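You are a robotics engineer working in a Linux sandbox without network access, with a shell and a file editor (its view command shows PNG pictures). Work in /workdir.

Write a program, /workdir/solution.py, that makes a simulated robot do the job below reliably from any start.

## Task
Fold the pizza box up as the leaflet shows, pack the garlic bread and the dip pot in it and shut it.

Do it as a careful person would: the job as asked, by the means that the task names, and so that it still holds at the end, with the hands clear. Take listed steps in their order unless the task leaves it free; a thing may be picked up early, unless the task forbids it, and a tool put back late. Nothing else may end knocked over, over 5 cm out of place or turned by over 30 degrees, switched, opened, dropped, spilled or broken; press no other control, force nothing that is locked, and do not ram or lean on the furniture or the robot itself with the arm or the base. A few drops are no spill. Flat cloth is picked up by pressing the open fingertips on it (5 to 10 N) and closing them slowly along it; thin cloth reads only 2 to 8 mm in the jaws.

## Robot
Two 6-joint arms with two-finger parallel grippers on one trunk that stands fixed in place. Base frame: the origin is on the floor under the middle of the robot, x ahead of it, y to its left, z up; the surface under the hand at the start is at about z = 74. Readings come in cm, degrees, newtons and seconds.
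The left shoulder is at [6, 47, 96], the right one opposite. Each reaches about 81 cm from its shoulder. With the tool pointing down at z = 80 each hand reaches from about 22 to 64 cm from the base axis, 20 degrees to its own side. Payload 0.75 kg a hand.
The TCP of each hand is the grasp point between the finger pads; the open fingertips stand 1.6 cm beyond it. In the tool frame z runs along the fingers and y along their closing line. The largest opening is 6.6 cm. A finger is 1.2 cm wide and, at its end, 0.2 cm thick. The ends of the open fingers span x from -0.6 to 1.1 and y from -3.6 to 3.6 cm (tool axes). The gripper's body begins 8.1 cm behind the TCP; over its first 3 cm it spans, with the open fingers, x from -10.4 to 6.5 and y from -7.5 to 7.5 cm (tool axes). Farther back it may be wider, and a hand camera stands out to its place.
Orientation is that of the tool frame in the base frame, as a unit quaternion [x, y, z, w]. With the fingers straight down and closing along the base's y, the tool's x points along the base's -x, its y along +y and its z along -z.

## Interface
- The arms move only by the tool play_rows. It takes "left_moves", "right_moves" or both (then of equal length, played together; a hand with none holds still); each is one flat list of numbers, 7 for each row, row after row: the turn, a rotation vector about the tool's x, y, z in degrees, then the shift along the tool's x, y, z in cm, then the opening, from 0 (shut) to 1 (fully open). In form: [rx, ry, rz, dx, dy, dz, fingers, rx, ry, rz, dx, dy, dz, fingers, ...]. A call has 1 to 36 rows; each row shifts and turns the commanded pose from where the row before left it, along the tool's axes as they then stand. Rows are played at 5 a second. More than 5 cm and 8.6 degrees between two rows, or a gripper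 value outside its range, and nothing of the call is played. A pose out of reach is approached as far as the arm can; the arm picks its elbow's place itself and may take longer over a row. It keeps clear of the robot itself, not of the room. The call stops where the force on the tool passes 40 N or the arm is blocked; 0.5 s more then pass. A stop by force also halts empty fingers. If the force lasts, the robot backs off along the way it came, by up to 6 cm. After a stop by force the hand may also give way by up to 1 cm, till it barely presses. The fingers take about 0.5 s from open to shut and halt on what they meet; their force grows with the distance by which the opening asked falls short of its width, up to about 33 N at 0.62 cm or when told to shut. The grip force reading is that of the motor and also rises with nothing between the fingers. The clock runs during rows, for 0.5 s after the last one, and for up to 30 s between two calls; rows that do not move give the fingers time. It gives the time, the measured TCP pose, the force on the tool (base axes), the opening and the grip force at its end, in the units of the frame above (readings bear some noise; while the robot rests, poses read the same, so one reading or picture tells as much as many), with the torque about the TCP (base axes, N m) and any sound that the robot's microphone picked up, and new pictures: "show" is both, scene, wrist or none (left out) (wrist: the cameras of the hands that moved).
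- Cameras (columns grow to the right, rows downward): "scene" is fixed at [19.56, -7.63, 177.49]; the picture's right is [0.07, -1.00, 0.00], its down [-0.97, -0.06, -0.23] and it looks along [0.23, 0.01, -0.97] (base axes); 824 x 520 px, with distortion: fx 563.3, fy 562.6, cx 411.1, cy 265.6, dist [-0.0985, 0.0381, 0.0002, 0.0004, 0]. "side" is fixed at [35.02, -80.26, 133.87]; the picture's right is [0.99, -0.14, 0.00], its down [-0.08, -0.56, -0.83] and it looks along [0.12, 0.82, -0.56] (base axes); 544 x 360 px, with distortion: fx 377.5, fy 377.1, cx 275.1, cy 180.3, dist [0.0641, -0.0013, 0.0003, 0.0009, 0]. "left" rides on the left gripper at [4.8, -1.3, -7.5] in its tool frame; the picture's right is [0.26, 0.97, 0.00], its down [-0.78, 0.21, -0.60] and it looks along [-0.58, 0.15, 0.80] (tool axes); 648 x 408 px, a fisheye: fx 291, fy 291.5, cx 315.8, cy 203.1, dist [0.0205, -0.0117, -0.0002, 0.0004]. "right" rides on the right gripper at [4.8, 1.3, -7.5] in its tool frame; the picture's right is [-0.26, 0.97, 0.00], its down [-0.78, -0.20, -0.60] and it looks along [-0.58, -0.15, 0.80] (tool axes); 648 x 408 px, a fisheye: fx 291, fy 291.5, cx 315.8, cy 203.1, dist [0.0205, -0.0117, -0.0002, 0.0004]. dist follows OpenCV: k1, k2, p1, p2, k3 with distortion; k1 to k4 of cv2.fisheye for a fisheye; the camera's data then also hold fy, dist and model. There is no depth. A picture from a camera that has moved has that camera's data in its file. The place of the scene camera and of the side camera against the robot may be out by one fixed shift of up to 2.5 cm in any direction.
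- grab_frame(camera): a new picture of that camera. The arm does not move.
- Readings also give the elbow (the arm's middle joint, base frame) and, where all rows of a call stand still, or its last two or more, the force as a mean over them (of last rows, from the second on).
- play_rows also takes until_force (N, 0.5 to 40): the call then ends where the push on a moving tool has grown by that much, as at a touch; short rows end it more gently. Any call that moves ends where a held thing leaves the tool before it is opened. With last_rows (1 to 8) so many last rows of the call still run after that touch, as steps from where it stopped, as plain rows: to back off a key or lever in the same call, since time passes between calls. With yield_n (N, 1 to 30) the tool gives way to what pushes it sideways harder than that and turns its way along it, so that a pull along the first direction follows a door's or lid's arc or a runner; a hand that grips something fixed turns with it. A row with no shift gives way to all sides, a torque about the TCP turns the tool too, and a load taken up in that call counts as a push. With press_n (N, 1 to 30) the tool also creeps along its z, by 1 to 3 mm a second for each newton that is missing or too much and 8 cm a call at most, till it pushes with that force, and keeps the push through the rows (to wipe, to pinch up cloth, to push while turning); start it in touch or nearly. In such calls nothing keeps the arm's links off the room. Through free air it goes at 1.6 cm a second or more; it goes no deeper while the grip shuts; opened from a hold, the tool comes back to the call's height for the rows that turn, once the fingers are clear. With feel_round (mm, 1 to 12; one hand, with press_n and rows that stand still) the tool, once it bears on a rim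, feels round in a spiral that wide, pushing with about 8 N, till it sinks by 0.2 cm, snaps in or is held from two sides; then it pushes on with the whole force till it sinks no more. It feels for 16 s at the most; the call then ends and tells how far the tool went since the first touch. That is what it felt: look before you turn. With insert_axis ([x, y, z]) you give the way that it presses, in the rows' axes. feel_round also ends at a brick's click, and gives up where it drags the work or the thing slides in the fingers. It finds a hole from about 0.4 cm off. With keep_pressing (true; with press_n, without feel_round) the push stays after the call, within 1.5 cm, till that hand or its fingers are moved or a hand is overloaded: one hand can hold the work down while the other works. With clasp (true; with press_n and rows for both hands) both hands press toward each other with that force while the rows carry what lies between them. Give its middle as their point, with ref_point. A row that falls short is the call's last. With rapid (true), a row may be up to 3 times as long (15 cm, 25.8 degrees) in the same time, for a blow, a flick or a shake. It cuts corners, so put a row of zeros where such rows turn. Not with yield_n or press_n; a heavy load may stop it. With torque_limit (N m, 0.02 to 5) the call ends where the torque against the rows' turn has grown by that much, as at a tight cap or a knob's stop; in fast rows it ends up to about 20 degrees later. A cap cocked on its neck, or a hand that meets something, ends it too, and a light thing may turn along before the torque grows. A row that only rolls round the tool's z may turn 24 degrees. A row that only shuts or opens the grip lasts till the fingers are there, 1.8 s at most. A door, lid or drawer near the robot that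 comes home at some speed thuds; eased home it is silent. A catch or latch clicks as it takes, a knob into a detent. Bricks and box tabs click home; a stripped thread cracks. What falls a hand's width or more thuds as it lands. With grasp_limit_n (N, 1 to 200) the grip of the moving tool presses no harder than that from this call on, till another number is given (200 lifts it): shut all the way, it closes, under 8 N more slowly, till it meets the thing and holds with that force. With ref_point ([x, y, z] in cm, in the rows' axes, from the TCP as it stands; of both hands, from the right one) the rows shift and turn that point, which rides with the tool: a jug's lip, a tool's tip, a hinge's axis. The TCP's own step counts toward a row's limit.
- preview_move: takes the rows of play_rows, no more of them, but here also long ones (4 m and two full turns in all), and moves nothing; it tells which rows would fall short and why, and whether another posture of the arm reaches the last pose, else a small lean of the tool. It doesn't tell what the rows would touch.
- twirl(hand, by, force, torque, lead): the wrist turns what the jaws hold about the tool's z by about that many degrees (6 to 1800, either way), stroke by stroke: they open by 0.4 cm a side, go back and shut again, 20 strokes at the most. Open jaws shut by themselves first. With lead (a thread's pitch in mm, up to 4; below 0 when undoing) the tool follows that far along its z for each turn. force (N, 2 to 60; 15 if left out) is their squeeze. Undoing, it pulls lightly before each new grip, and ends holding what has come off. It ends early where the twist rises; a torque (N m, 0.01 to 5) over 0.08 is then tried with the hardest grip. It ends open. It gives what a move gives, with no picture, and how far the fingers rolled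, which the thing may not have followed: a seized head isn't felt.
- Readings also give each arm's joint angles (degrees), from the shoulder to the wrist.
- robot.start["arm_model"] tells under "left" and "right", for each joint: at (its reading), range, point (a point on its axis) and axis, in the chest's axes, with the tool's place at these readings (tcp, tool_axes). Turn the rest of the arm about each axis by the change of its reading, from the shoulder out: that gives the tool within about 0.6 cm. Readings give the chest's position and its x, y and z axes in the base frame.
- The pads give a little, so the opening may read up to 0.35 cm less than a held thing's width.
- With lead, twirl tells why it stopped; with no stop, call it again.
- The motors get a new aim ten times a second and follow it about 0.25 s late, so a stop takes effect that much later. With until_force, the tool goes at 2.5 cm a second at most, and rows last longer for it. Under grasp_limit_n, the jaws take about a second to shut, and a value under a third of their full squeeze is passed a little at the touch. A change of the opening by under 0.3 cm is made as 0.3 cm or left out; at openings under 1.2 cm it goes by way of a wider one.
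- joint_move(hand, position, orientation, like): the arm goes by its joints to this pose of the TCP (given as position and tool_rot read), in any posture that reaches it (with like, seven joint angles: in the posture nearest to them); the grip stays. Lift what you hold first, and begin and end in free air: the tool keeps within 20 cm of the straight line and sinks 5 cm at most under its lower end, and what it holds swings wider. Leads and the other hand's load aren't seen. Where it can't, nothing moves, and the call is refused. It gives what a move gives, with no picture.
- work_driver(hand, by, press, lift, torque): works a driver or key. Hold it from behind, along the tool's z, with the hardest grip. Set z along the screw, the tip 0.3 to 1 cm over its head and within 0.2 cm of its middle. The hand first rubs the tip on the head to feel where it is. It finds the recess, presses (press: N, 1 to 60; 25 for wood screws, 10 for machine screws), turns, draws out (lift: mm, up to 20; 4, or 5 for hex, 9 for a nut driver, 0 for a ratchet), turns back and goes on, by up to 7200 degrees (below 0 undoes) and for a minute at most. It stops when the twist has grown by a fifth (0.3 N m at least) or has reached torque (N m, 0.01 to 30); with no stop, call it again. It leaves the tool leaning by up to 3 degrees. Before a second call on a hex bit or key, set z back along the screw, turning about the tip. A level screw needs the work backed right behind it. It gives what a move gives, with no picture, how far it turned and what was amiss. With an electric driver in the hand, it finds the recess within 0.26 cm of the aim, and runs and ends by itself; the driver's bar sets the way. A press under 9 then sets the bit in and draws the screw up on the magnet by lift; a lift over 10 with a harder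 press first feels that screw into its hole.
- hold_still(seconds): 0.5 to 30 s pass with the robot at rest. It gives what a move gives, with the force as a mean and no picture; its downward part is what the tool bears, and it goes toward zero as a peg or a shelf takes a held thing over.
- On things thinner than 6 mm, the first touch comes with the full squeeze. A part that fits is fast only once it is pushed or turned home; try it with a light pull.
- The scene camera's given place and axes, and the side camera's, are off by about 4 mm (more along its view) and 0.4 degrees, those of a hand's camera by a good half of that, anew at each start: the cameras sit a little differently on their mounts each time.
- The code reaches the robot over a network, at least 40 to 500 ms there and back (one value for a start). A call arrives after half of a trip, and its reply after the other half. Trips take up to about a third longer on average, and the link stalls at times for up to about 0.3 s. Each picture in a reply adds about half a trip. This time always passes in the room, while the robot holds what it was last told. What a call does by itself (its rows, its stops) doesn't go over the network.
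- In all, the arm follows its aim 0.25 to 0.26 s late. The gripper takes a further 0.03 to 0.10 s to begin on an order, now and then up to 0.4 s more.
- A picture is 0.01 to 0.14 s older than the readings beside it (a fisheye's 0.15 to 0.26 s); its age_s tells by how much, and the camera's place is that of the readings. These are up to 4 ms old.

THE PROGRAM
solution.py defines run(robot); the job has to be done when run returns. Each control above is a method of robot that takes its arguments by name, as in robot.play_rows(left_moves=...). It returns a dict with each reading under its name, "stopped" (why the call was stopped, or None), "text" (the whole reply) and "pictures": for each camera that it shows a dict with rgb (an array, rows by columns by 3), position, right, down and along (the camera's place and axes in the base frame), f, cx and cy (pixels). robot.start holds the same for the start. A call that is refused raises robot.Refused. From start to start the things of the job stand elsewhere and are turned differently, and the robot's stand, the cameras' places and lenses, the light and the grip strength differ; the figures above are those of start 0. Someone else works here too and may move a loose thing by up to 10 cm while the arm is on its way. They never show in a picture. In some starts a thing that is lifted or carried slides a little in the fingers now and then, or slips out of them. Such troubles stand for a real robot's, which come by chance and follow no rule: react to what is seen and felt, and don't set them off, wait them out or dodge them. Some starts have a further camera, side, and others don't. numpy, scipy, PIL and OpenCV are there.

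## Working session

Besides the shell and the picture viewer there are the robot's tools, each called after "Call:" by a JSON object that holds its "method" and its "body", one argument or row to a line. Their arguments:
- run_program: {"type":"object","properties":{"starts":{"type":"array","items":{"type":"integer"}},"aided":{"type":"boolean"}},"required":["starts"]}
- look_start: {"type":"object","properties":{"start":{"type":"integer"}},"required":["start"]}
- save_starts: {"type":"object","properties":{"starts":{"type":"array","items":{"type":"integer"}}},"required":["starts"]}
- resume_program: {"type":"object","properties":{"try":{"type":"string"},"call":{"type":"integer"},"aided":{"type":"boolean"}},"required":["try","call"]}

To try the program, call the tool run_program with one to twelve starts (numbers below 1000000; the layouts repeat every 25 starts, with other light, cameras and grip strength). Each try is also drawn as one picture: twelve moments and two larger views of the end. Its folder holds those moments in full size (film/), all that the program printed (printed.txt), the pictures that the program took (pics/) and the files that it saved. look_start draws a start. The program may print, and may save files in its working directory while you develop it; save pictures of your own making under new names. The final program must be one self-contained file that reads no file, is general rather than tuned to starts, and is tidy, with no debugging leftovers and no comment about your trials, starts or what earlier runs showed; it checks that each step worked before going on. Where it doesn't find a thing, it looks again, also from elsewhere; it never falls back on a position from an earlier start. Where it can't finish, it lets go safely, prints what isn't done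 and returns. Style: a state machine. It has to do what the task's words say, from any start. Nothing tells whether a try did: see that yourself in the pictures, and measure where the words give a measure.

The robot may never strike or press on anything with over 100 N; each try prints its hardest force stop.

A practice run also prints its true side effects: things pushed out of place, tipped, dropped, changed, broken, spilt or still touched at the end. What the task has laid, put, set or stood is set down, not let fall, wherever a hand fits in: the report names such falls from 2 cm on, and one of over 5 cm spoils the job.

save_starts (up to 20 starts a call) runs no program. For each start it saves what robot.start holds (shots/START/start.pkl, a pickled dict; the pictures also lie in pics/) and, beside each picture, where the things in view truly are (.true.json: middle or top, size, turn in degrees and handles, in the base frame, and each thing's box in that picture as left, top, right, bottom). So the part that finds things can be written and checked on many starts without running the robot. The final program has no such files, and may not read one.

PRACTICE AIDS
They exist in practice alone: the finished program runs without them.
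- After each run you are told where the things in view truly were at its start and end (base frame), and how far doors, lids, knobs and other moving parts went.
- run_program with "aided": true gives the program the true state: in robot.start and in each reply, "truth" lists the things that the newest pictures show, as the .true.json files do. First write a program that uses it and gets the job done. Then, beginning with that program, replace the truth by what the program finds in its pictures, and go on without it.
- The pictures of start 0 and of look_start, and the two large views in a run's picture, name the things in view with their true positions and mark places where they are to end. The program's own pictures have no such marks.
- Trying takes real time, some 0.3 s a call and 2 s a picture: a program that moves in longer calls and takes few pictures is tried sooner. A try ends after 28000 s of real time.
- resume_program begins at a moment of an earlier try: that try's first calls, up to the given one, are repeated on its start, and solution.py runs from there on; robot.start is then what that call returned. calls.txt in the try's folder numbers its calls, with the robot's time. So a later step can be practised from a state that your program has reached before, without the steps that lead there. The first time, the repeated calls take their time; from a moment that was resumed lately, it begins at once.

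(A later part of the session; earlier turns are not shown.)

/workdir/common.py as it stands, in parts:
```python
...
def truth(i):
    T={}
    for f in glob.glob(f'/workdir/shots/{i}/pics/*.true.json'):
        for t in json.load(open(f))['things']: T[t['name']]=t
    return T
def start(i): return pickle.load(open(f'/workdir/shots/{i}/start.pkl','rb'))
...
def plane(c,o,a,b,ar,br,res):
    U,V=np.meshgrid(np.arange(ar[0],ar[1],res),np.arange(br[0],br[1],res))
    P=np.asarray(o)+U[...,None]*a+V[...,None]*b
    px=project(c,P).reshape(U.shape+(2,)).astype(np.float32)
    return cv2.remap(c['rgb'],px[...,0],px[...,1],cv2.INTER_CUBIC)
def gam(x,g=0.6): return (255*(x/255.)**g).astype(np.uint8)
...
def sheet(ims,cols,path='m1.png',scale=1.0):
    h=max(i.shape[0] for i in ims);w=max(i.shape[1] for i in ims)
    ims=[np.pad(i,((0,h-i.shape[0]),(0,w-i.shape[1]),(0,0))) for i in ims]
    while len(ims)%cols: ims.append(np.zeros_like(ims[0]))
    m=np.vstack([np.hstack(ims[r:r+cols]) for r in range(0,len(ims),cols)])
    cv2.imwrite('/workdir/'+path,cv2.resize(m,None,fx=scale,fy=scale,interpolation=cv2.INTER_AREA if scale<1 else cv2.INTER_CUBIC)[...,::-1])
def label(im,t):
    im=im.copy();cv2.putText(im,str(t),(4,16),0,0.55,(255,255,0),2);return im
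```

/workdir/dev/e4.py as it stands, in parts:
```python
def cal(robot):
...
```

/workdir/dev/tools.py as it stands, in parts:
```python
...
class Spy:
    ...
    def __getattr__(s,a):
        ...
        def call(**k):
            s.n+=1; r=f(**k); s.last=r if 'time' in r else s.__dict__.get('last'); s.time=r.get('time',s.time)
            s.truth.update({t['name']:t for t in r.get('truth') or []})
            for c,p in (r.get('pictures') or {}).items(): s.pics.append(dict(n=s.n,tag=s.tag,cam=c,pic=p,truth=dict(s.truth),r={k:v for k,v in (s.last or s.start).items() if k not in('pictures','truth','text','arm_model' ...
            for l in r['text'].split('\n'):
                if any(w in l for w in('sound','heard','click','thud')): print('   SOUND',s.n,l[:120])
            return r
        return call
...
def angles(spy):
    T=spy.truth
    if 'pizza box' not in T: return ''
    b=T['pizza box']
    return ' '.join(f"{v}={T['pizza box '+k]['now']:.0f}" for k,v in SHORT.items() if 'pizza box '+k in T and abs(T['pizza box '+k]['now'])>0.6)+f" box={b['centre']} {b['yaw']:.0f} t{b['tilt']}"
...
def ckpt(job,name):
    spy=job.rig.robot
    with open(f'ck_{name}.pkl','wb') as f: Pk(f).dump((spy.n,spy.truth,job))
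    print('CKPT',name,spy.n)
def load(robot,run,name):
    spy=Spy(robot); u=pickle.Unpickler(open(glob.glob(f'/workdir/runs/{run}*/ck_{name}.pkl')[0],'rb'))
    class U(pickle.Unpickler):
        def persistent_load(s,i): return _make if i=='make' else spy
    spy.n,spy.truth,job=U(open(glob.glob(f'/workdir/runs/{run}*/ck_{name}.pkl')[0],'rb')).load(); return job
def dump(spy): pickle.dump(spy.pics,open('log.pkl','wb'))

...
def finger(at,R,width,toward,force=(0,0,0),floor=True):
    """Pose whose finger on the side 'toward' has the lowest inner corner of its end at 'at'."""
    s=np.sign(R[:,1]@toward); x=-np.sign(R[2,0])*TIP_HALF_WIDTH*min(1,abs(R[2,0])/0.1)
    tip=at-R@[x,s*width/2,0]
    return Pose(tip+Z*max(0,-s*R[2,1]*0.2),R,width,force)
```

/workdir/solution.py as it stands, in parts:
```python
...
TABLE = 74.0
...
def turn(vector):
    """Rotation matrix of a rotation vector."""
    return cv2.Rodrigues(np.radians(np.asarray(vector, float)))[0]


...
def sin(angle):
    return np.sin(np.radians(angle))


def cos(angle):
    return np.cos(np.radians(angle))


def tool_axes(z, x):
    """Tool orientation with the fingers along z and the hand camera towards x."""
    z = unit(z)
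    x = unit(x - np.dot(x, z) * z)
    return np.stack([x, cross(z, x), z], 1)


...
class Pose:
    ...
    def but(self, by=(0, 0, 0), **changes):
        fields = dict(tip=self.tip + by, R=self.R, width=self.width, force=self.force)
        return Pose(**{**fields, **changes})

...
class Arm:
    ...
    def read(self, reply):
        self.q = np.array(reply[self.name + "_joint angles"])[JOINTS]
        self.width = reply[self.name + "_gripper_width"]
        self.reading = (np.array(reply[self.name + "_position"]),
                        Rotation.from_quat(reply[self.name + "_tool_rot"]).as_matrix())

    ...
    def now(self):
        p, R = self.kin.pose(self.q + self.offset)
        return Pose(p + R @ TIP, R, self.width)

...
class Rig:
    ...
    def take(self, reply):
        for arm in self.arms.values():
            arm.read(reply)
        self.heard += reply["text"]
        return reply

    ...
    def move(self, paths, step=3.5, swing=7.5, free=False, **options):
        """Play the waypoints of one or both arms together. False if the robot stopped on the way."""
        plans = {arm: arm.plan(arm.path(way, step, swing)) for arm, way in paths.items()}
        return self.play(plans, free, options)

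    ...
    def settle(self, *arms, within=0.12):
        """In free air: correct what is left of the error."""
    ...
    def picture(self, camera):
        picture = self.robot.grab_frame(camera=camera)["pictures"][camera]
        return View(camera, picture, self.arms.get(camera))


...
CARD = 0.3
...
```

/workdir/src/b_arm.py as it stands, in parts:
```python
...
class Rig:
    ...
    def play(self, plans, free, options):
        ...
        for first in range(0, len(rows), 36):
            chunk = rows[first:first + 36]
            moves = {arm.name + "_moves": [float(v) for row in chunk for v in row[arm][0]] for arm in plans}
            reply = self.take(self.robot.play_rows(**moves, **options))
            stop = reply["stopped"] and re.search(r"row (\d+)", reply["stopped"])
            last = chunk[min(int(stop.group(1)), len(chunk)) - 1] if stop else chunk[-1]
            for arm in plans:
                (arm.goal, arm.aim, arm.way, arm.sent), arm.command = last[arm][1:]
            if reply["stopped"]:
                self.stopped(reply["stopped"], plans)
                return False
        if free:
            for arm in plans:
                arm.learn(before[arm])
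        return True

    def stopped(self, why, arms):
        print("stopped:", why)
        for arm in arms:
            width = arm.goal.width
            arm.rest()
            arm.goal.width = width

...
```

View /workdir/m1.png

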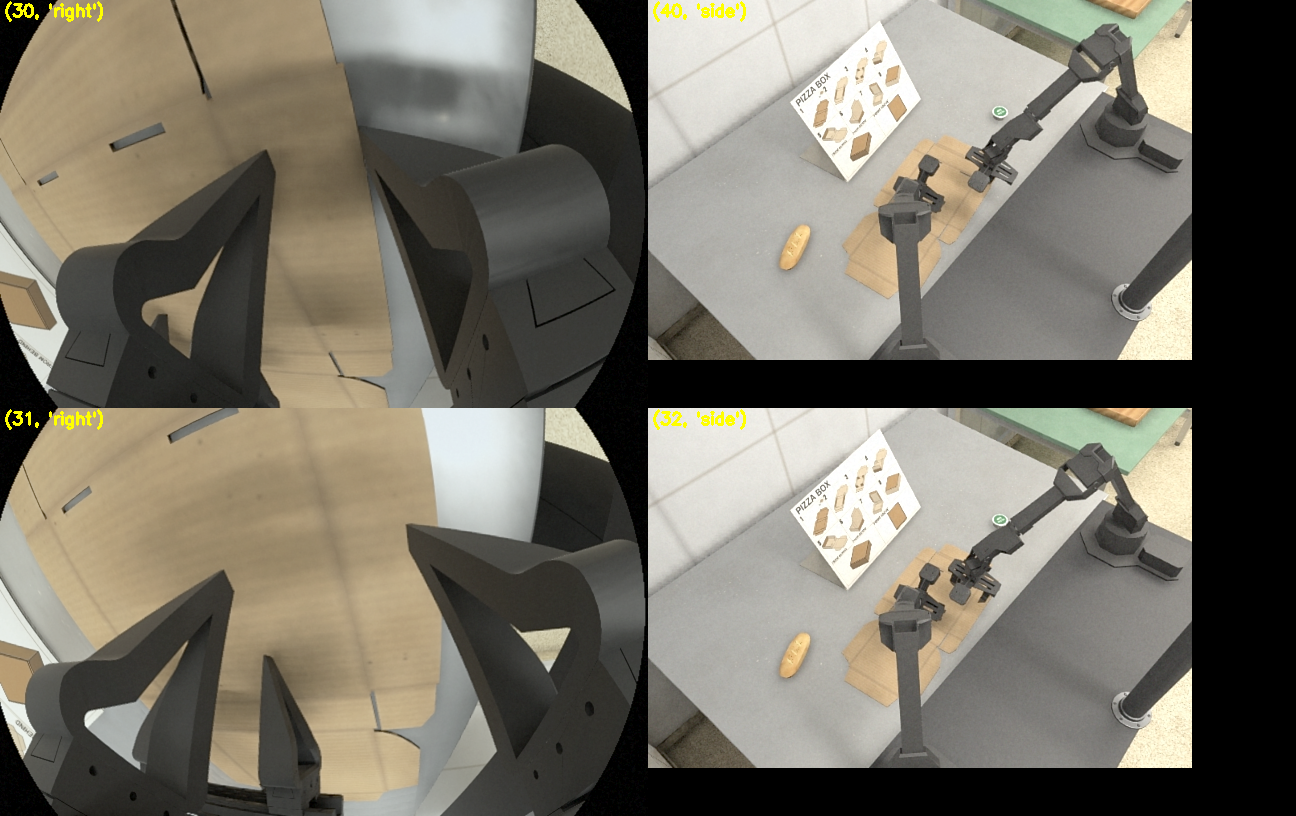

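```bash
cd /workdir && cat > dev/e6.py <<'EOF'
def run(robot):
    job=load(robot,'013','held'); rig=job.rig; spy=rig.robot; L,F=rig.arms['left'],rig.arms['right']
    rig.move({L:[L.goal.but(-4.5*X)]},step=.7)
    b=spy.truth['pizza box']; print(angles(spy))
    B=turn(Z*b['yaw']); U,V=B[:,0],B[:,1]; o=np.r_[b['centre'][0]+.2,b['centre'][1]-.2,TABLE]; W=lambda u,v,w:o+B@[u,v,w]
    def st(tag,a=F): print(tag,(a.now().tip-a.goal.tip)@B,np.round(spy.last[a.name+'_contact_force']@B),'Ls',spy.truth['pizza box left side']['now'],angles(spy))
    N=-U
    R=tool_axes(-Z-0.3*N+0.0*V,-V); P=lambda r,w,f=0,wd=6.6:finger(W(-r,-3,w),R,6.6,N,-f*Z).but(width=wd)
    rig.move({F:[P(15.5,8),P(15.5,-0.8)]},free=True); rig.settle(F); st('over')
    rig.move({F:[P(13.5,-0.8)]},step=.4); st('under')
    A=lambda a,r=4.2:P(9.17+r*cos(a)+.3*sin(a),r*sin(a))
    last=0
    for a in (10,20,40,60,90,110,130):
        rig.move({F:[A(x) for x in np.arange(last,a+1,10)]},step=1); st(f'arc{a}')
        last=max(0,a-40)
        rig.move({F:[A(x) for x in np.arange(a,last-6,-5)]},step=1); st('   back')
    rig.move({F:[P(15,5)]},step=1); st('off')
    for i in range(3): rig.take(spy.hold_still(seconds=10)); st('wait')
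    rig.picture('side')
    dump(spy)
EOF
cat src/[a-c]_*.py dev/tools.py dev/e4.py dev/e6.py > solution.py
```

```text
(no output)
```

Call:
{"method": "resume_program", "body": {
  "try": "013_start1",
  "call": 24,
  "aided": true
}}

```text
start 1: the program ran to its end; ended at 90 s after 25 calls; force stops 0; side effects: pizza box is still touched; picture: runs/015_start1/film.png
truly, at the start (base frame, cm): pizza box middle [38.6, -1.4, 74.1], turned 7.0 degrees; garlic bread middle [56.6, 39.3, 75.2], turned 115.0 degrees; pizza box inside top [38.5, -1.2, 74.3], turned 7.0 degrees; dip pot middle [41.4, -38.5, 75.1], turned 73.0 degrees; pizza box back wall middle [37.0, 10.6, 74.1], turned to -0.0 degrees (shut 90.0, open 0.0); pizza box left back ear middle [25.5, 9.0, 74.1], turned to 0.0 degrees (shut 90.0, open 0.0); pizza box lid middle [35.5, 22.1, 74.1], turned to 0.0 degrees (shut 90.0, open 0.0); pizza box left lid wing middle [24.9, 21.1, 74.1], turned to 0.0 degrees (shut 90.0, open 0.0); pizza box right back ear middle [48.5, 12.1, 74.1], turned to 0.0 degrees (shut 90.0, open 0.0); pizza box left side middle [27.0, -2.9, 74.1], turned to 0.0 degrees (shut 90.0, open 0.0); pizza box left front ear middle [28.7, -15.1, 74.1], turned to -0.0 degrees (shut 90.0, open 0.0); pizza box right lid wing middle [46.0, 23.8, 74.1], turned to 0.0 degrees (shut 90.0, open 0.0); pizza box front wall middle [40.1, -13.4, 74.1], turned to -0.0 degrees (shut 90.0, open 0.0); pizza box wall top middle [40.5, -16.2, 74.1], turned to -0.0 degrees (shut 90.0, open 0.0); pizza box inner wall middle [40.9, -18.9, 74.1], turned to 0.0 degrees (shut 90.0, open 0.0); pizza box right side middle [50.1, 0.1, 74.1], turned to 0.0 degrees (shut 90.0, open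 0.0)
truly, at the end (base frame, cm): pizza box middle [34.9, -1.2, 74.1], turned 8.0 degrees; garlic bread middle [56.6, 39.3, 75.2], turned 115.0 degrees; pizza box inside top [34.8, -1.0, 74.3], turned 8.0 degrees; dip pot middle [41.4, -38.5, 75.1], turned 73.0 degrees; pizza box back wall middle [33.2, 10.8, 74.1], turned to 0.0 degrees (shut 90.0, open 0.0); pizza box left side middle [23.3, -2.8, 74.2], turned to 0.0 degrees (shut 90.0, open 0.0); pizza box left back ear middle [21.7, 9.2, 74.2], turned to 0.0 degrees (shut 90.0, open 0.0); pizza box right side middle [46.4, 0.4, 74.2], turned to 0.0 degrees (shut 90.0, open 0.0); pizza box right back ear middle [44.7, 12.3, 74.2], turned to 0.0 degrees (shut 90.0, open 0.0); pizza box front wall middle [36.5, -13.2, 74.2], turned to 0.1 degrees (shut 90.0, open 0.0); pizza box lid middle [31.6, 22.3, 74.1], turned to -0.0 degrees (shut 90.0, open 0.0); pizza box wall top middle [36.9, -16.0, 74.2], turned to -0.0 degrees (shut 90.0, open 0.0); pizza box left front ear middle [25.0, -14.9, 74.2], turned to 0.0 degrees (shut 90.0, open 0.0); pizza box right front ear middle [48.0, -11.8, 74.2], turned to 0.0 degrees (shut 90.0, open 0.0); pizza box left lid wing middle [21.1, 21.2, 74.2], turned to 0.0 degrees (shut 90.0, open 0.0); pizza box right lid wing middle [42.1, 24.1, 74.2], turned to 0.0 degrees (shut 90.0, open 0.0)
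truly, parts that move: pizza box back wall turns from 90 (shut) to 0 (open) degrees: -0 at the start, -0 to -0 on the way, 0 at the end; pizza box left back ear turns from 90 (shut) to 0 (open) degrees: 0 at the start, 0 to 0 on the way, 0 at the end; pizza box lid turns from 90 (shut) to 0 (open) degrees: 0 at the start, 0 to 0 on the way, -0 at the end; pizza box left lid wing turns from 90 (shut) to 0 (open) degrees: 0 at the start, 0 to 0 on the way, 0 at the end; pizza box right back ear turns from 90 (shut) to 0 (open) degrees: 0 at the start, 0 to 0 on the way, 0 at the end; pizza box left side turns from 90 (shut) to 0 (open) degrees: 0 at the start, 0 to 0 on the way, 0 at the end; pizza box left front ear turns from 90 (shut) to 0 (open) degrees: -0 at the start, -0 to -0 on the way, 0 at the end; pizza box right lid wing turns from 90 (shut) to 0 (open) degrees: 0 at the start, 0 to 0 on the way, 0 at the end
 box=[35.4, -1.1, 74.1] 8 t0
over [-0.01 -0.12  7.18] [ -4. -11.   5.] Ls 0.0  box=[35.2, -1.1, 74.1] 8 t0
under [ 3.49  6.29 28.21] [-11. -24. -10.] Ls 0.0  box=[35.2, -1.1, 74.1] 8 t0
arc10 [ 3.5   7.05 30.15] [-11. -26. -13.] Ls 0.0  box=[35.2, -1.1, 74.1] 8 t0
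   back [ 3.65  6.83 27.49] [ 7. 20.  8.] Ls 0.0  box=[35.1, -1.1, 74.1] 8 t0
arc20 [ 3.46  7.02 30.2 ] [-10. -27. -14.] Ls 0.0  box=[35.1, -1.1, 74.1] 8 t0
   back [ 3.37  6.4  26.42] [10. 26.  8.] Ls 0.0  box=[35.1, -1.1, 74.1] 8 t0
arc40 [ 2.94  7.19 30.27] [-12. -27. -15.] Ls 0.0  box=[35.1, -1.1, 74.1] 8 t0
   back [ 3.34  6.33 26.42] [12. 28.  8.] Ls 0.0  box=[35.1, -1.1, 74.1] 8 t0
arc60 [ 2.78  7.32 30.47] [-12. -25. -15.] Ls 0.0  box=[35.1, -1.1, 74.1] 8 t0
   back [ 3.32  6.43 26.32] [12. 29.  9.] Ls 0.0  box=[35.0, -1.2, 74.1] 8 t0
arc90 [ 2.62  6.51 28.73] [-12. -22. -12.] Ls 0.0  box=[35.0, -1.2, 74.1] 8 t0
   back [ 3.24  6.53 26.43] [13. 30. 11.] Ls 0.0  box=[35.0, -1.2, 74.1] 8 t0
arc110 [ 1.82  6.57 28.86] [ -6. -11.  -4.] Ls 0.0  box=[35.0, -1.2, 74.1] 8 t0
   back [ 4.96  6.54 29.36] [-1. -5. -4.] Ls 0.0  box=[35.0, -1.2, 74.1] 8 t0
arc130 [ 0.36  6.55 29.95] [-1. -1. -2.] Ls 0.0  box=[35.0, -1.2, 74.1] 8 t0
   back [ 3.39  6.71 28.76] [ 6. 11.  2.] Ls 0.0  box=[35.0, -1.2, 74.1] 8 t0
off [ 3.18  6.45 27.93] [12. 31. 13.] Ls 0.0  box=[35.0, -1.2, 74.1] 8 t0
wait [ 3.06  6.37 27.89] [ 8. 20.  7.] Ls 0.0  box=[34.9, -1.2, 74.1] 8 t0
wait [ 3.07  6.3  28.38] [ 0. -2. -5.] Ls 0.0  box=[34.9, -1.2, 74.1] 8 t0
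wait [ 2.97  6.31 28.51] [ 1.  3. -1.] Ls 0.0  box=[34.9, -1.2, 74.1] 8 t0
```

```bash
cd /workdir && cat runs/015_start1/calls.txt | tail -26 | cut -c1-220 | head -8; python3 - <<'EOF'
import pickle
from common import *
s=start(1); print(s['text'][:3000])
EOF
```

```text
24 24.1 s play_rows
25 26.1 s play_rows
26 28.2 s play_rows
27 29.0 s play_rows
28 29.8 s play_rows
29 30.6 s play_rows
30 32.9 s play_rows
31 33.9 s play_rows
time: 0.0
left_position: [33.83, 10.6, 98.71]
left_tool_rot: [0.0, 1.0, 0.005, -0.003]
left_contact_force: [-0.1, -0.2, -0.6]
left_torque: [0.0, 0.03, 0.0]
left_gripper_width: 6.6
left_gripper_force: 0.0
left_joint angles: [52.6, 20.8, 0.0, 75.5, -0.1, 84.4, 52.6]
left_elbow: [15.81, 34.1, 121.89]
right_position: [31.76, -15.7, 103.94]
right_tool_rot: [0.0, 1.0, -0.004, -0.004]
right_contact_force: [0.0, 0.8, 0.3]
right_torque: [0.05, 0.0, 0.01]
right_gripper_width: 6.6
right_gripper_force: 0.1
right_joint angles: [50.5, 9.4, 0.0, 81.9, 0.1, 89.4, 50.5]
right_elbow: [12.89, -38.69, 124.61]
chest position: [-0.02, -0.01, 96.0]
chest axes: [[1.0, 0.0, 0.0], [0.0, 1.0, 0.0], [0.0, 0.0, 1.0]]
```

View /workdir/runs/015_start1/film.png

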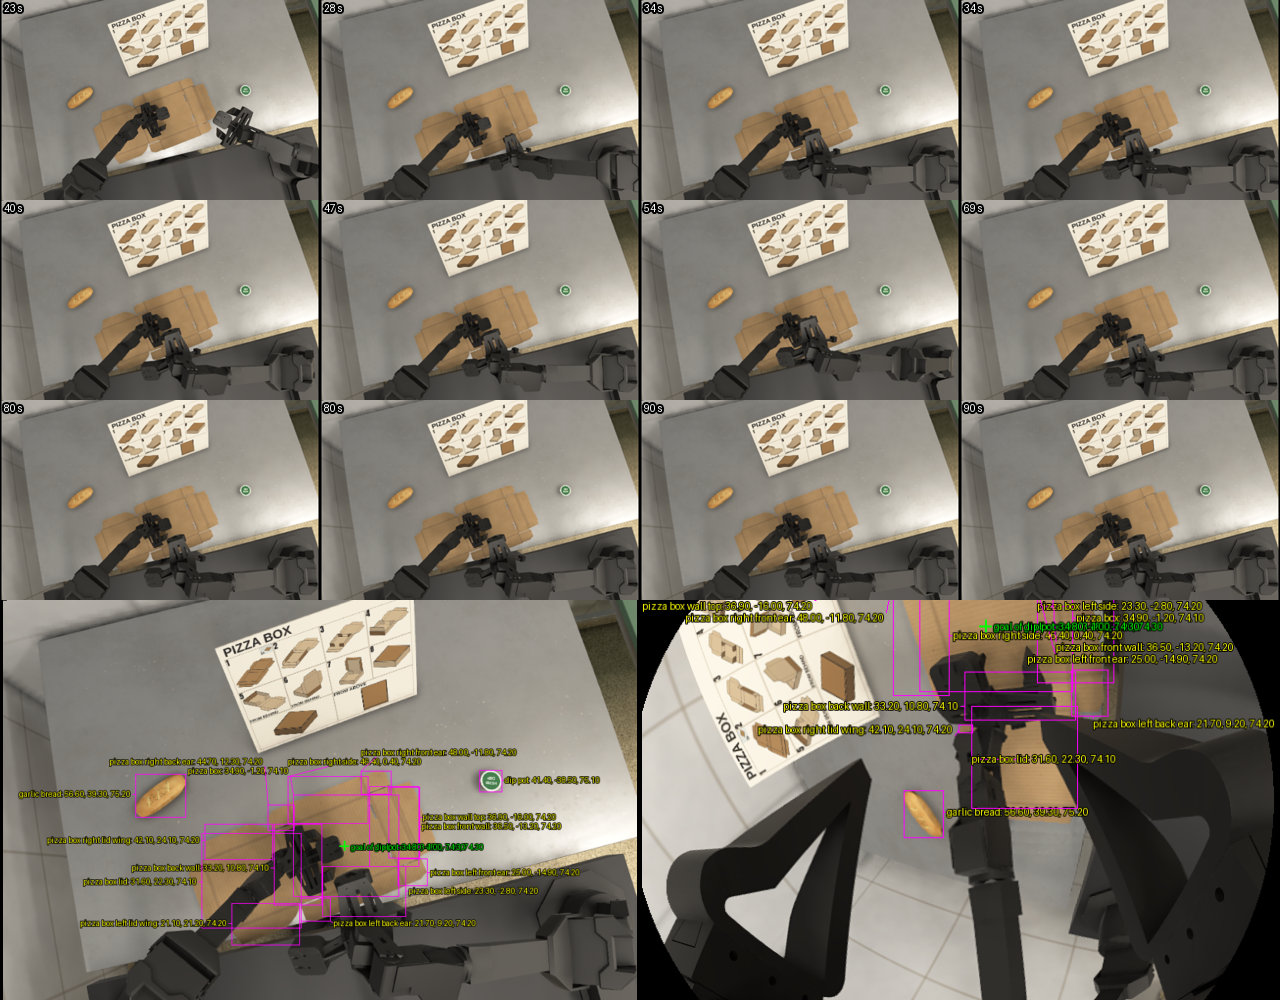

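```bash
cd /workdir && python3 - <<'EOF'
from common import *
ims=[]
for i in range(25):
    s=start(i);T=truth(i);c=s['pictures']['scene']
    im=plane(c,np.array([0,0,74.]),np.array([0,-1.,0]),np.array([-1.,0,0]),(-45,45),(-62,-10),0.35)
    im=gam(im,0.75).copy()
    for x in (20,25,30): cv2.line(im,(0,int((62-x)/.35)),(im.shape[1],int((62-x)/.35)),(0,255,0),1) if x!=25 else cv2.line(im,(0,int((62-x)/.35)),(40,int((62-x)/.35)),(255,0,0),1)
    ims.append(label(im,i))
sheet(ims,5)
EOF
```

```text
(no output)
```

View /workdir/m1.png

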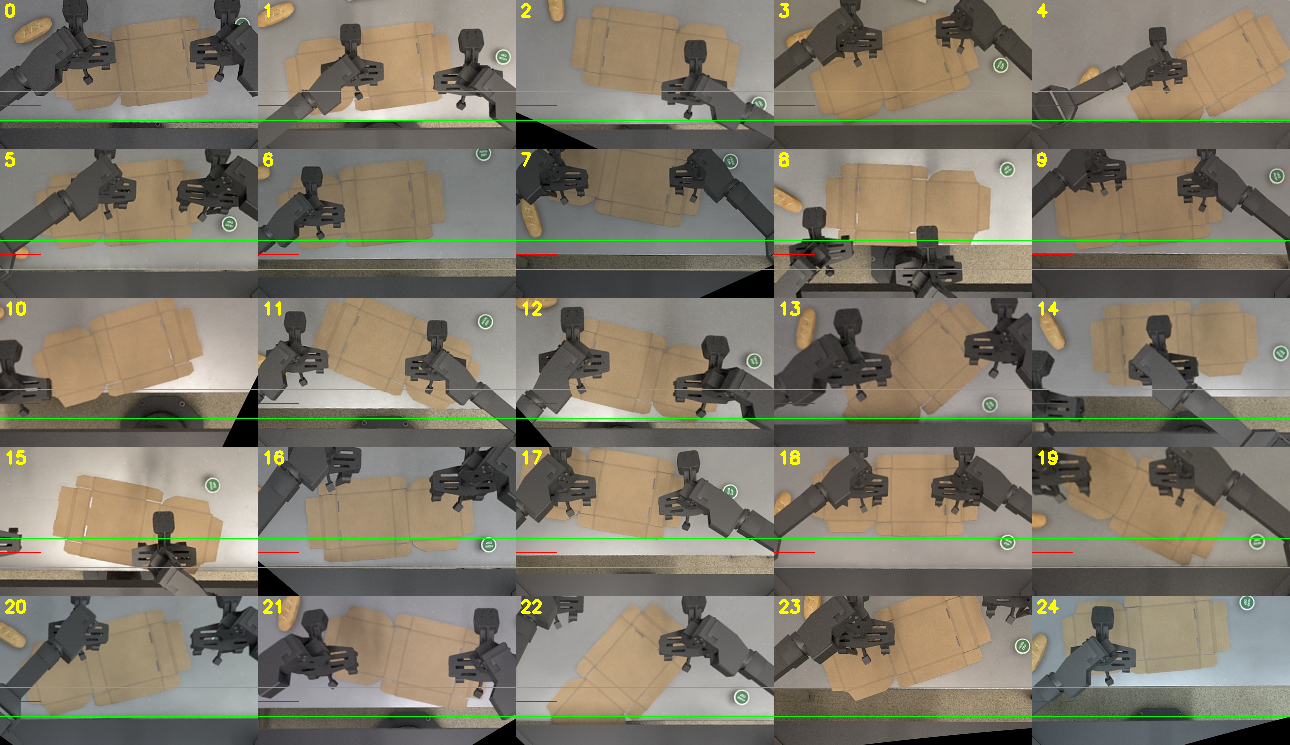

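```bash
cd /workdir && python3 - <<'EOF'
import re
s=open('dev/tools.py').read()
s=s.replace("if any(w in l for w in('sound','heard','click','thud')): print('   SOUND',s.n,l[:120])","if any(w in l for w in('sound','heard','click','thud')): print('   SOUND',s.n,l[:120])\n                elif a!='preview_move' and not re.match(r'(time|left_|right_|chest|picture|truth|$)',l) and l[:25] not in s.__dict__.setdefault('seen',set()): s.seen.add(l[:25]); print('   TEXT',s.n,l[:260])")
open('dev/tools.py','w').write(s)
EOF
cat > dev/e6.py <<'EOF'
def run(robot):
    job=cal(robot); rig=job.rig; spy=rig.robot; F,L=rig.arms['left'],rig.arms['right']
    B=turn(Z*job.place[2]); U,V=B[:,0],B[:,1]; o=np.r_[job.place[:2],TABLE]; W=lambda u,v,w:o+B@[u,v,w]
    RL=tool_axes(-Z-0.8*V,V)
    hold=finger(W(3.3,6,CARD),RL,6.6,U)
    rig.move({L:[hold.but(8*Z),hold.but(0.8*Z)]},free=True); rig.settle(L)
    rig.move({L:[hold,hold.but(force=-12*Z)]},step=.4); ckpt(job,'held')
    rig.move({L:[L.goal.but(-3.2*X),L.goal.but(-2.4*X)]},step=.5)
    b=spy.truth['pizza box']; print(angles(spy))
    o=np.r_[job.place[:2]+np.array(b['centre'][:2])-job.t0[:2],TABLE]; B=turn(Z*b['yaw']); U,V=B[:,0],B[:,1]
    def st(tag,a=F): print(tag,(a.now().tip-a.goal.tip)@B,np.round(spy.last[a.name+'_contact_force']@B),'Rs',spy.truth['pizza box right side']['now'],angles(spy))
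    N=U
    R=tool_axes(-Z-0.3*N+0.2*V,-V); P=lambda r,w,f=0,wd=6.6:finger(W(r,-5,w),R,6.6,N,-f*Z).but(width=wd)
    rig.move({F:[P(15.5,8),P(15.5,-0.6)]},free=True); st('over')
    rig.move({F:[P(13.4,-0.6)]},step=.4); st('under')
    A=lambda a,r=4.2:P(9.17+r*cos(a)+.3*sin(a),r*sin(a))
    last=0
    for a in (10,20,40,60,90,110,130):
        rig.move({F:[A(x) for x in np.arange(last,a+1,10)]},step=1); st(f'arc{a}')
        last=max(0,a-40)
        rig.move({F:[A(x) for x in np.arange(a,last-6,-5)]},step=1); st('   back')
    rig.move({F:[P(15,5)]},step=1); st('off')
    for i in range(3): rig.take(spy.hold_still(seconds=10)); st('wait')
    rig.picture('side')
    dump(spy)
EOF
cat src/[a-c]_*.py dev/tools.py dev/e4.py dev/e6.py > solution.py
```

```text
(no output)
```

Call:
{"method": "run_program", "body": {
  "starts": [8],
  "aided": true
}}

```text
start 8: the program ran to its end; ended at 104 s after 46 calls; force stops 0; side effects: pizza box is still touched; picture: runs/016_start8/film.png
truly, at the start (base frame, cm): pizza box middle [43.6, 6.7, 74.1], turned 178.0 degrees; garlic bread middle [45.6, 40.9, 75.2], turned -121.0 degrees; pizza box inside top [43.6, 6.5, 74.3], turned 178.0 degrees; dip pot middle [56.0, -35.7, 75.1], turned 123.0 degrees; pizza box right front ear middle [32.4, 19.3, 74.1], turned to -0.0 degrees (shut 90.0, open 0.0); pizza box front wall middle [44.0, 18.8, 74.1], turned to -0.0 degrees (shut 90.0, open 0.0); pizza box wall top middle [44.1, 21.6, 74.1], turned to -0.0 degrees (shut 90.0, open 0.0); pizza box inner wall middle [44.2, 24.3, 74.1], turned to 0.0 degrees (shut 90.0, open 0.0); pizza box right side middle [32.0, 7.1, 74.1], turned to 0.0 degrees (shut 90.0, open 0.0); pizza box right back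 ear middle [31.6, -5.0, 74.1], turned to 0.0 degrees (shut 90.0, open 0.0); pizza box left front ear middle [55.6, 18.5, 74.1], turned to -0.0 degrees (shut 90.0, open 0.0); pizza box right lid wing middle [32.2, -17.0, 74.1], turned to 0.0 degrees (shut 90.0, open 0.0); pizza box back wall middle [43.2, -5.4, 74.1], turned to -0.0 degrees (shut 90.0, open 0.0); pizza box lid middle [42.8, -17.0, 74.1], turned to 0.0 degrees (shut 90.0, open 0.0); pizza box left side middle [55.2, 6.3, 74.1], turned to 0.0 degrees (shut 90.0, open 0.0); pizza box left back ear middle [54.8, -5.8, 74.1], turned to 0.0 degrees (shut 90.0, open 0.0)
truly, at the end (base frame, cm): pizza box middle [42.0, 6.6, 74.1], turned 177.0 degrees; garlic bread middle [45.6, 40.9, 75.2], turned -121.0 degrees; pizza box inside top [42.0, 6.5, 74.3], turned 177.0 degrees; dip pot middle [56.0, -35.7, 75.1], turned 123.0 degrees; pizza box back wall middle [41.4, -5.5, 74.1], turned to 0.0 degrees (shut 90.0, open 0.0); pizza box right side middle [30.4, 7.2, 74.1], turned to 0.0 degrees (shut 90.0, open 0.0); pizza box right front ear middle [31.0, 19.5, 74.2], turned to 1.1 degrees (shut 90.0, open 0.0); pizza box right back ear middle [29.8, -4.8, 74.2], turned to 0.2 degrees (shut 90.0, open 0.0); pizza box left back ear middle [53.0, -6.0, 74.2], turned to 0.0 degrees (shut 90.0, open 0.0); pizza box left side middle [53.6, 6.1, 74.2], turned to 0.0 degrees (shut 90.0, open 0.0); pizza box front wall middle [42.6, 18.8, 74.2], turned to 0.1 degrees (shut 90.0, open 0.0); pizza box lid middle [40.8, -17.1, 74.1], turned to -0.0 degrees (shut 90.0, open 0.0); pizza box wall top middle [42.7, 21.5, 74.2], turned to -0.0 degrees (shut 90.0, open 0.0); pizza box inner wall middle [42.9, 24.3, 74.2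], turned to -0.0 degrees (shut 90.0, open 0.0); pizza box right lid wing middle [30.2, -16.9, 74.2], turned to 0.0 degrees (shut 90.0, open 0.0); pizza box left lid wing middle [51.4, -17.9, 74.2], turned to 0.0 degrees (shut 90.0, open 0.0)
truly, parts that move: pizza box right front ear turns from 90 (shut) to 0 (open) degrees: -0 at the start, -0 to 1.1 on the way, 1.1 at the end; pizza box front wall turns from 90 (shut) to 0 (open) degrees: -0 at the start, -0 to 0.1 on the way, 0.1 at the end; pizza box wall top turns from 90 (shut) to 0 (open) degrees: -0 at the start, -0 to -0 on the way, -0 at the end; pizza box inner wall turns from 90 (shut) to 0 (open) degrees: 0 at the start, 0 to 0 on the way, -0 at the end; pizza box right side turns from 90 (shut) to 0 (open) degrees: 0 at the start, -0.1 to 11.6 on the way, 0 at the end; pizza box right back ear turns from 90 (shut) to 0 (open) degrees: 0 at the start, 0 to 0.2 on the way, 0.2 at the end; pizza box left front ear turns from 90 (shut) to 0 (open) degrees: -0 at the start, -0 to -0 on the way, 0 at the end; pizza box right lid wing turns from 90 (shut) to 0 (open) degrees: 0 at the start, 0 to 0 on the way, 0 at the end
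   TEXT 3 taken
coarse [ 43.   7. 177.] 0.78788275  box=[43.6, 6.7, 74.1] 178 t0
   TEXT 5 left joints allow a turn about the tool's z of: [220.0, -120.0]
   TEXT 5 right joints allow a turn about the tool's z of: [120.0, -220.0]
[ 43.76   6.56 177.84] 0.9064597315436241 4.248647303
scene [ 0.92 -0.08 -0.16 -0.07 -0.04 -0.05]
side [ 1.3  -0.16 -1.   -0.2  -0.22 -0.4 ]
left [ 0.11  0.27  0.11 -0.22 -0.19 -0.16 -0.13 -0.19  0.12  0.82 -0.56  4.88]
right [ 0.08 -0.2  -0.02 -0.1  -0.14  0.17 -0.68 -0.19  0.26  0.64  0.43 -2.99]
CKPT cal 19
CKPT held 24
 box=[41.8, 6.4, 74.1] 178 t0
over [ 0.19 -0.05  0.  ] [-2.  2.  5.] Rs 0.0  box=[41.8, 6.4, 74.1] 178 t0
under [ 0.42  0.06 -0.22] [11. -9.  8.] Rs -0.0  box=[41.8, 6.4, 74.1] 178 t0
arc10 [ 0.47 -0.11 -0.59] [  2.   2. -14.] Rs 9.6 Rs=10 box=[41.8, 6.5, 74.1] 178 t0
   back [ 0.4  -0.03 -0.3 ] [ 9. -7.  9.] Rs -0.0  box=[41.9, 6.5, 74.1] 177 t0
arc20 [ 0.48 -0.06 -0.83] [  4.  -0. -16.] Rs 11.6 Rs=12 box=[41.9, 6.5, 74.1] 177 t0
   back [ 0.44 -0.03 -0.14] [ 11. -12.   9.] Rs -0.0  box=[41.9, 6.5, 74.1] 177 t0
arc40 [ 0.   -0.03 -0.18] [  1.  -1. -10.] Rs -0.0  box=[42.0, 6.5, 74.1] 177 t0
   back [ 0.06 -0.23  0.68] [ 16. -24.  24.] Rs -0.1 Rfe=1 box=[42.0, 6.5, 74.1] 177 t0
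arc60 [-0.06 -0.05 -0.2 ] [  1.  -2. -11.] Rs -0.0 Rfe=1 box=[42.0, 6.5, 74.1] 177 t0
   back [ 0.09 -0.17 -0.18] [-2.  4.  7.] Rs -0.0 Rfe=1 box=[42.0, 6.6, 74.1] 177 t0
arc90 [-0.03 -0.04 -0.08] [ 10. -12.   3.] Rs -0.0 Rfe=1 box=[42.0, 6.6, 74.1] 177 t0
   back [-0.11 -0.14 -0.17] [-2.  3.  7.] Rs -0.0 Rfe=1 box=[42.0, 6.6, 74.1] 177 t0
arc110 [-0.06 -0.   -0.15] [ 10. -12.   2.] Rs -0.0 Rfe=1 box=[42.0, 6.6, 74.1] 177 t0
   back [-0.06 -0.09 -0.28] [-10.  12.  -6.] Rs -0.0 Rfe=1 box=[42.0, 6.6, 74.1] 177 t0
arc130 [-0.08 -0.07 -0.02] [10. -9.  5.] Rs -0.0 Rfe=1 box=[42.0, 6.6, 74.1] 177 t0
   back [-0.05 -0.14 -0.23] [-11.  13.  -7.] Rs 0.0 Rfe=1 box=[42.0, 6.6, 74.1] 177 t0
off [-0.12  0.07 -0.1 ] [-8. 13. -8.] Rs 0.0 Rfe=1 box=[42.0, 6.6, 74.1] 177 t0
wait [ 0.06  0.04 -0.01] [-5.  7. -6.] Rs 0.0 Rfe=1 box=[42.0, 6.6, 74.1] 177 t0
wait [0.07 0.02 0.09] [-3.  4. -5.] Rs 0.0 Rfe=1 box=[42.0, 6.6, 74.1] 177 t0
wait [0.02 0.1  0.26] [-3.  3. -4.] Rs 0.0 Rfe=1 box=[42.0, 6.6, 74.1] 177 t0
```

```bash
cd /workdir && sed -i 's/(time|left_|right_|chest|picture|truth|\$)/(time|left_|right_|left joints|right joints|taken|chest|picture|truth|$)/' dev/tools.py && cat > dev/e6.py <<'EOF'
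def run(robot):
    job=load(robot,'016','held'); rig=job.rig; spy=rig.robot; F,L=rig.arms['left'],rig.arms['right']
    rig.move({L:[L.goal.but(-4.9*X),L.goal.but(-4.0*X)]},step=.5)
    b=spy.truth['pizza box']; print(angles(spy)); ckpt(job,'over')
    o=np.r_[job.place[:2]+np.array(b['centre'][:2])-job.t0[:2],TABLE]; B=turn(Z*b['yaw']); U,V=B[:,0],B[:,1]; W=lambda u,v,w:o+B@[u,v,w]
    def st(tag,a=F): print(tag,(a.now().tip-a.goal.tip)@B,np.round(spy.last[a.name+'_contact_force']@B),'Rs',spy.truth['pizza box right side']['now'],angles(spy))
    N=U
    R=tool_axes(-Z-0.6*N+0.2*V,-V); P=lambda r,w,f=0,wd=6.6:finger(W(r,-5,w),R,6.6,N,-f*Z).but(width=wd)
    rig.move({F:[P(15.5,8),P(15.5,-2)]},free=True); st('over')
    rig.move({F:[P(12.8,-2)]},step=.6); st('under')
    A=lambda a,r=3.4:P(9.17+r*cos(a)+.3*sin(a),r*sin(a))
    last=-20
    for a in (0,10,20,40,60,90,110,130):
        rig.move({F:[A(x) for x in np.arange(last,a+1,10)]},step=1); st(f'arc{a}')
        last=max(-20,a-60)
        rig.move({F:[A(x) for x in np.arange(a,last-6,-5)]},step=1); st('   back')
    rig.move({F:[P(15,5)]},step=1); st('off')
    for i in range(2): rig.take(spy.hold_still(seconds=10)); st('wait')
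    rig.picture('side')
    dump(spy)
EOF
cat src/[a-c]_*.py dev/tools.py dev/e4.py dev/e6.py > solution.py
```

```text
(no output)
```

Call:
{"method": "resume_program", "body": {
  "try": "016_start8",
  "call": 24,
  "aided": true
}}

```text
start 8: the program ran to its end; ended at 104 s after 23 calls; force stops 0; side effects: pizza box is still touched; picture: runs/017_start8/film.png
truly, at the start (base frame, cm): pizza box middle [43.6, 6.7, 74.1], turned 178.0 degrees; garlic bread middle [45.6, 40.9, 75.2], turned -121.0 degrees; pizza box inside top [43.6, 6.5, 74.3], turned 178.0 degrees; dip pot middle [56.0, -35.7, 75.1], turned 123.0 degrees; pizza box right front ear middle [32.4, 19.3, 74.1], turned to -0.0 degrees (shut 90.0, open 0.0); pizza box front wall middle [44.0, 18.8, 74.1], turned to -0.0 degrees (shut 90.0, open 0.0); pizza box wall top middle [44.1, 21.6, 74.1], turned to -0.0 degrees (shut 90.0, open 0.0); pizza box inner wall middle [44.2, 24.3, 74.1], turned to 0.0 degrees (shut 90.0, open 0.0); pizza box right side middle [32.0, 7.1, 74.1], turned to 0.0 degrees (shut 90.0, open 0.0); pizza box right back ear middle [31.6, -5.0, 74.1], turned to 0.0 degrees (shut 90.0, open 0.0); pizza box left front ear middle [55.6, 18.5, 74.1], turned to -0.0 degrees (shut 90.0, open 0.0); pizza box right lid wing middle [32.2, -17.0, 74.1], turned to 0.0 degrees (shut 90.0, open 0.0); pizza box back wall middle [43.2, -5.4, 74.1], turned to -0.0 degrees (shut 90.0, open 0.0); pizza box lid middle [42.8, -17.0, 74.1], turned to 0.0 degrees (shut 90.0, open 0.0); pizza box left side middle [55.2, 6.3, 74.1], turned to 0.0 degrees (shut 90.0, open 0.0); pizza box left back ear middle [54.8, -5.8, 74.1], turned to 0.0 degrees (shut 90.0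, open 0.0)
truly, at the end (base frame, cm): pizza box middle [40.4, 6.9, 74.1], turned 178.0 degrees; garlic bread middle [45.6, 40.9, 75.2], turned -121.0 degrees; pizza box inside top [40.4, 6.7, 74.3], turned 178.0 degrees; dip pot middle [56.0, -35.7, 75.1], turned 123.0 degrees; pizza box back wall middle [39.9, -5.3, 74.2], turned to 0.0 degrees (shut 90.0, open 0.0); pizza box right back ear middle [28.3, -4.7, 74.2], turned to 0.1 degrees (shut 90.0, open 0.0); pizza box left back ear middle [51.5, -5.7, 74.2], turned to 0.0 degrees (shut 90.0, open 0.0); pizza box right side middle [28.8, 7.3, 74.2], turned to 0.1 degrees (shut 90.0, open 0.0); pizza box left side middle [52.0, 6.4, 74.2], turned to 0.0 degrees (shut 90.0, open 0.0); pizza box right front ear middle [29.3, 19.6, 74.2], turned to -0.0 degrees (shut 90.0, open 0.0); pizza box lid middle [39.5, -16.8, 74.2], turned to -0.0 degrees (shut 90.0, open 0.0); pizza box front wall middle [40.9, 19.0, 74.2], turned to 0.1 degrees (shut 90.0, open 0.0); pizza box right lid wing middle [28.8, -16.7, 74.2], turned to 0.0 degrees (shut 90.0, open 0.0); pizza box left lid wing middle [50.1, -17.6, 74.2], turned to 0.0 degrees (shut 90.0, open 0.0); pizza box wall top middle [41.0, 21.8, 74.2], turned to -0.0 degrees (shut 90.0, open 0.0); pizza box left front ear middle [52.5, 18.6, 74.2], turned to 0.0 degrees (shut 90.0, open 0.0)
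truly, parts that move: pizza box right front ear turns from 90 (shut) to 0 (open) degrees: -0 at the start, -0 to -0 on the way, -0 at the end; pizza box front wall turns from 90 (shut) to 0 (open) degrees: -0 at the start, -0 to 0.2 on the way, 0.1 at the end; pizza box wall top turns from 90 (shut) to 0 (open) degrees: -0 at the start, -0 to -0 on the way, -0 at the end; pizza box inner wall turns from 90 (shut) to 0 (open) degrees: 0 at the start, 0 to 0 on the way, -0 at the end; pizza box right side turns from 90 (shut) to 0 (open) degrees: 0 at the start, 0 to 0.1 on the way, 0.1 at the end; pizza box right back ear turns from 90 (shut) to 0 (open) degrees: 0 at the start, 0 to 0.1 on the way, 0.1 at the end; pizza box left front ear turns from 90 (shut) to 0 (open) degrees: -0 at the start, -0 to -0 on the way, 0 at the end; pizza box right lid wing turns from 90 (shut) to 0 (open) degrees: 0 at the start, 0 to 0 on the way, 0 at the end
 box=[40.3, 6.6, 74.1] 177 t0
CKPT over 25
   TEXT 26 left hand out of reach, approached as far as the arm can: row 10 (row 10: the arm would meet the robot's body; short by 3.0 cm and 0.0 degrees)
over [ 0.1  -0.11  6.22] [-1.  3.  6.] Rs 0.1  box=[40.4, 6.6, 74.1] 177 t0
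under [ 2.78 -0.08  5.97] [ 2. -2.  5.] Rs 0.1  box=[40.4, 6.6, 74.1] 177 t0
arc0 [ 2.91 -0.77  5.84] [ -4.   5. -10.] Rs 0.1  box=[40.4, 6.7, 74.1] 177 t0
   back [ 2.7  -0.53  5.9 ] [ 6. -8.  6.] Rs 0.1  box=[40.4, 6.7, 74.1] 178 t0
arc10 [ 2.77 -0.56  6.  ] [ -5.  10. -10.] Rs 0.1  box=[40.4, 6.7, 74.1] 178 t0
   back [ 2.8  -0.37  6.01] [ 5. -5.  6.] Rs 0.1  box=[40.4, 6.7, 74.1] 178 t0
arc20 [ 3.   -1.07  5.71] [ -1.  -1. -11.] Rs 0.1  box=[40.4, 6.7, 74.1] 178 t0
   back [ 2.79 -0.55  5.97] [ 6. -9.  6.] Rs 0.1  box=[40.4, 6.7, 74.1] 178 t0
arc40 [ 2.52 -0.22  6.08] [  0.  -1. -11.] Rs 0.1  box=[40.4, 6.7, 74.1] 178 t0
   back [ 2.86 -0.62  5.8 ] [  5. -11.   8.] Rs 0.1  box=[40.4, 6.8, 74.1] 178 t0
arc60 [ 2.6  -0.22  6.22] [  1.  -1. -10.] Rs 0.1  box=[40.4, 6.8, 74.1] 178 t0
   back [ 2.92 -0.49  5.88] [  6. -11.   4.] Rs 0.1  box=[40.4, 6.8, 74.1] 178 t0
arc90 [ 2.83 -0.53  5.72] [  8. -12.   3.] Rs 0.1  box=[40.4, 6.8, 74.1] 178 t0
   back [ 3.04 -0.87  5.72] [-1.  3.  7.] Rs 0.1  box=[40.4, 6.8, 74.1] 178 t0
arc110 [ 2.81 -0.48  5.98] [  8. -11.   3.] Rs 0.1  box=[40.4, 6.8, 74.1] 178 t0
   back [ 2.85 -1.04  5.85] [-1.  3.  7.] Rs 0.1  box=[40.4, 6.8, 74.1] 178 t0
arc130 [ 2.91 -0.47  5.73] [  8. -10.   4.] Rs 0.1  box=[40.4, 6.8, 74.1] 178 t0
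   back [ 2.77 -0.47  6.16] [-8. 13. -6.] Rs 0.1  box=[40.4, 6.8, 74.1] 178 t0
off [ 2.74 -0.5   6.08] [-6. 14. -7.] Rs 0.1  box=[40.4, 6.8, 74.1] 178 t0
wait [ 2.84 -0.64  6.13] [-3.  8. -6.] Rs 0.1  box=[40.4, 6.9, 74.1] 178 t0
wait [ 2.84 -0.71  6.22] [-2.  5. -5.] Rs 0.1  box=[40.4, 6.9, 74.1] 178 t0
```

```bash
cd /workdir && python3 - <<'EOF'
s=open('src/b_arm.py').read()
s=s.replace('''            if reply["stopped"]:
                self.stopped(reply["stopped"], plans)''','''            if reply["stopped"] or "out of reach" in reply["text"]:
                self.stopped(reply["stopped"] or "out of reach", plans)''')
open('src/b_arm.py','w').write(s)
EOF
cat > dev/e6.py <<'EOF'
def run(robot):
    job=load(robot,'016','held'); rig=job.rig; spy=rig.robot; F,L=rig.arms['left'],rig.arms['right']
    rig.move({L:[L.goal.but(3.2*X),L.goal.but(2.5*X),L.goal.but(2.5*X,force=-18*Z)]},step=.5)
    def frame():
        b=spy.truth['pizza box']; return np.r_[job.place[:2]+np.array(b['centre'][:2])-job.t0[:2],TABLE],turn(Z*b['yaw'])
    print(angles(spy)); ckpt(job,'in')
    for th,push,press in [(5,1.0,3),(5,1.0,12),(5,0.4,12),(20,1.0,12),(35,1.0,12),(35,1.8,12)]:
        o,B=frame(); U,V=B[:,0],B[:,1]; W=lambda u,v,w:o+B@[u,v,w]; N=U
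        R=tool_axes(-Z-np.tan(np.radians(th))*N,-V); P=lambda r,w,f=0,wd=6.6:finger(W(r,-4,w),R,6.6,N,-f*Z).but(width=wd)
        def st():
            n=F.now(); s=np.sign(n.R[:,1]@N); c=(n.tip+n.R[:,1]*s*n.width/2-frame()[0])@frame()[1]
            return f"({c[0]:.2f},{c[2]:.2f} {spy.truth['pizza box right side']['now']})"
        out=[]
        rig.move({F:[P(15,3),P(14.8,0.6)]},free=True); rig.settle(F)
        rig.move({F:[P(14.8,0.0),P(14.8,0,press)]},step=.3); out.append(st())
        rig.move({F:[P(14.04-push,0,press)]},step=.4); out.append(st())
        for w in (0,0.2,0.4,0.6,0.9,1.2,1.6,2.2):
            rig.move({F:[P(14.04-push-w*w/9.7,w,0)]},step=.4); out.append(st())
            if w>.5 and spy.truth['pizza box right side']['now']<0.5: break
        print(th,push,press,*out,angles(spy))
        rig.move({F:[F.goal.but(1.5*Z)]})
    dump(spy)
EOF
cat src/[a-c]_*.py dev/tools.py dev/e4.py dev/e6.py > solution.py
```

```text
(no output)
```

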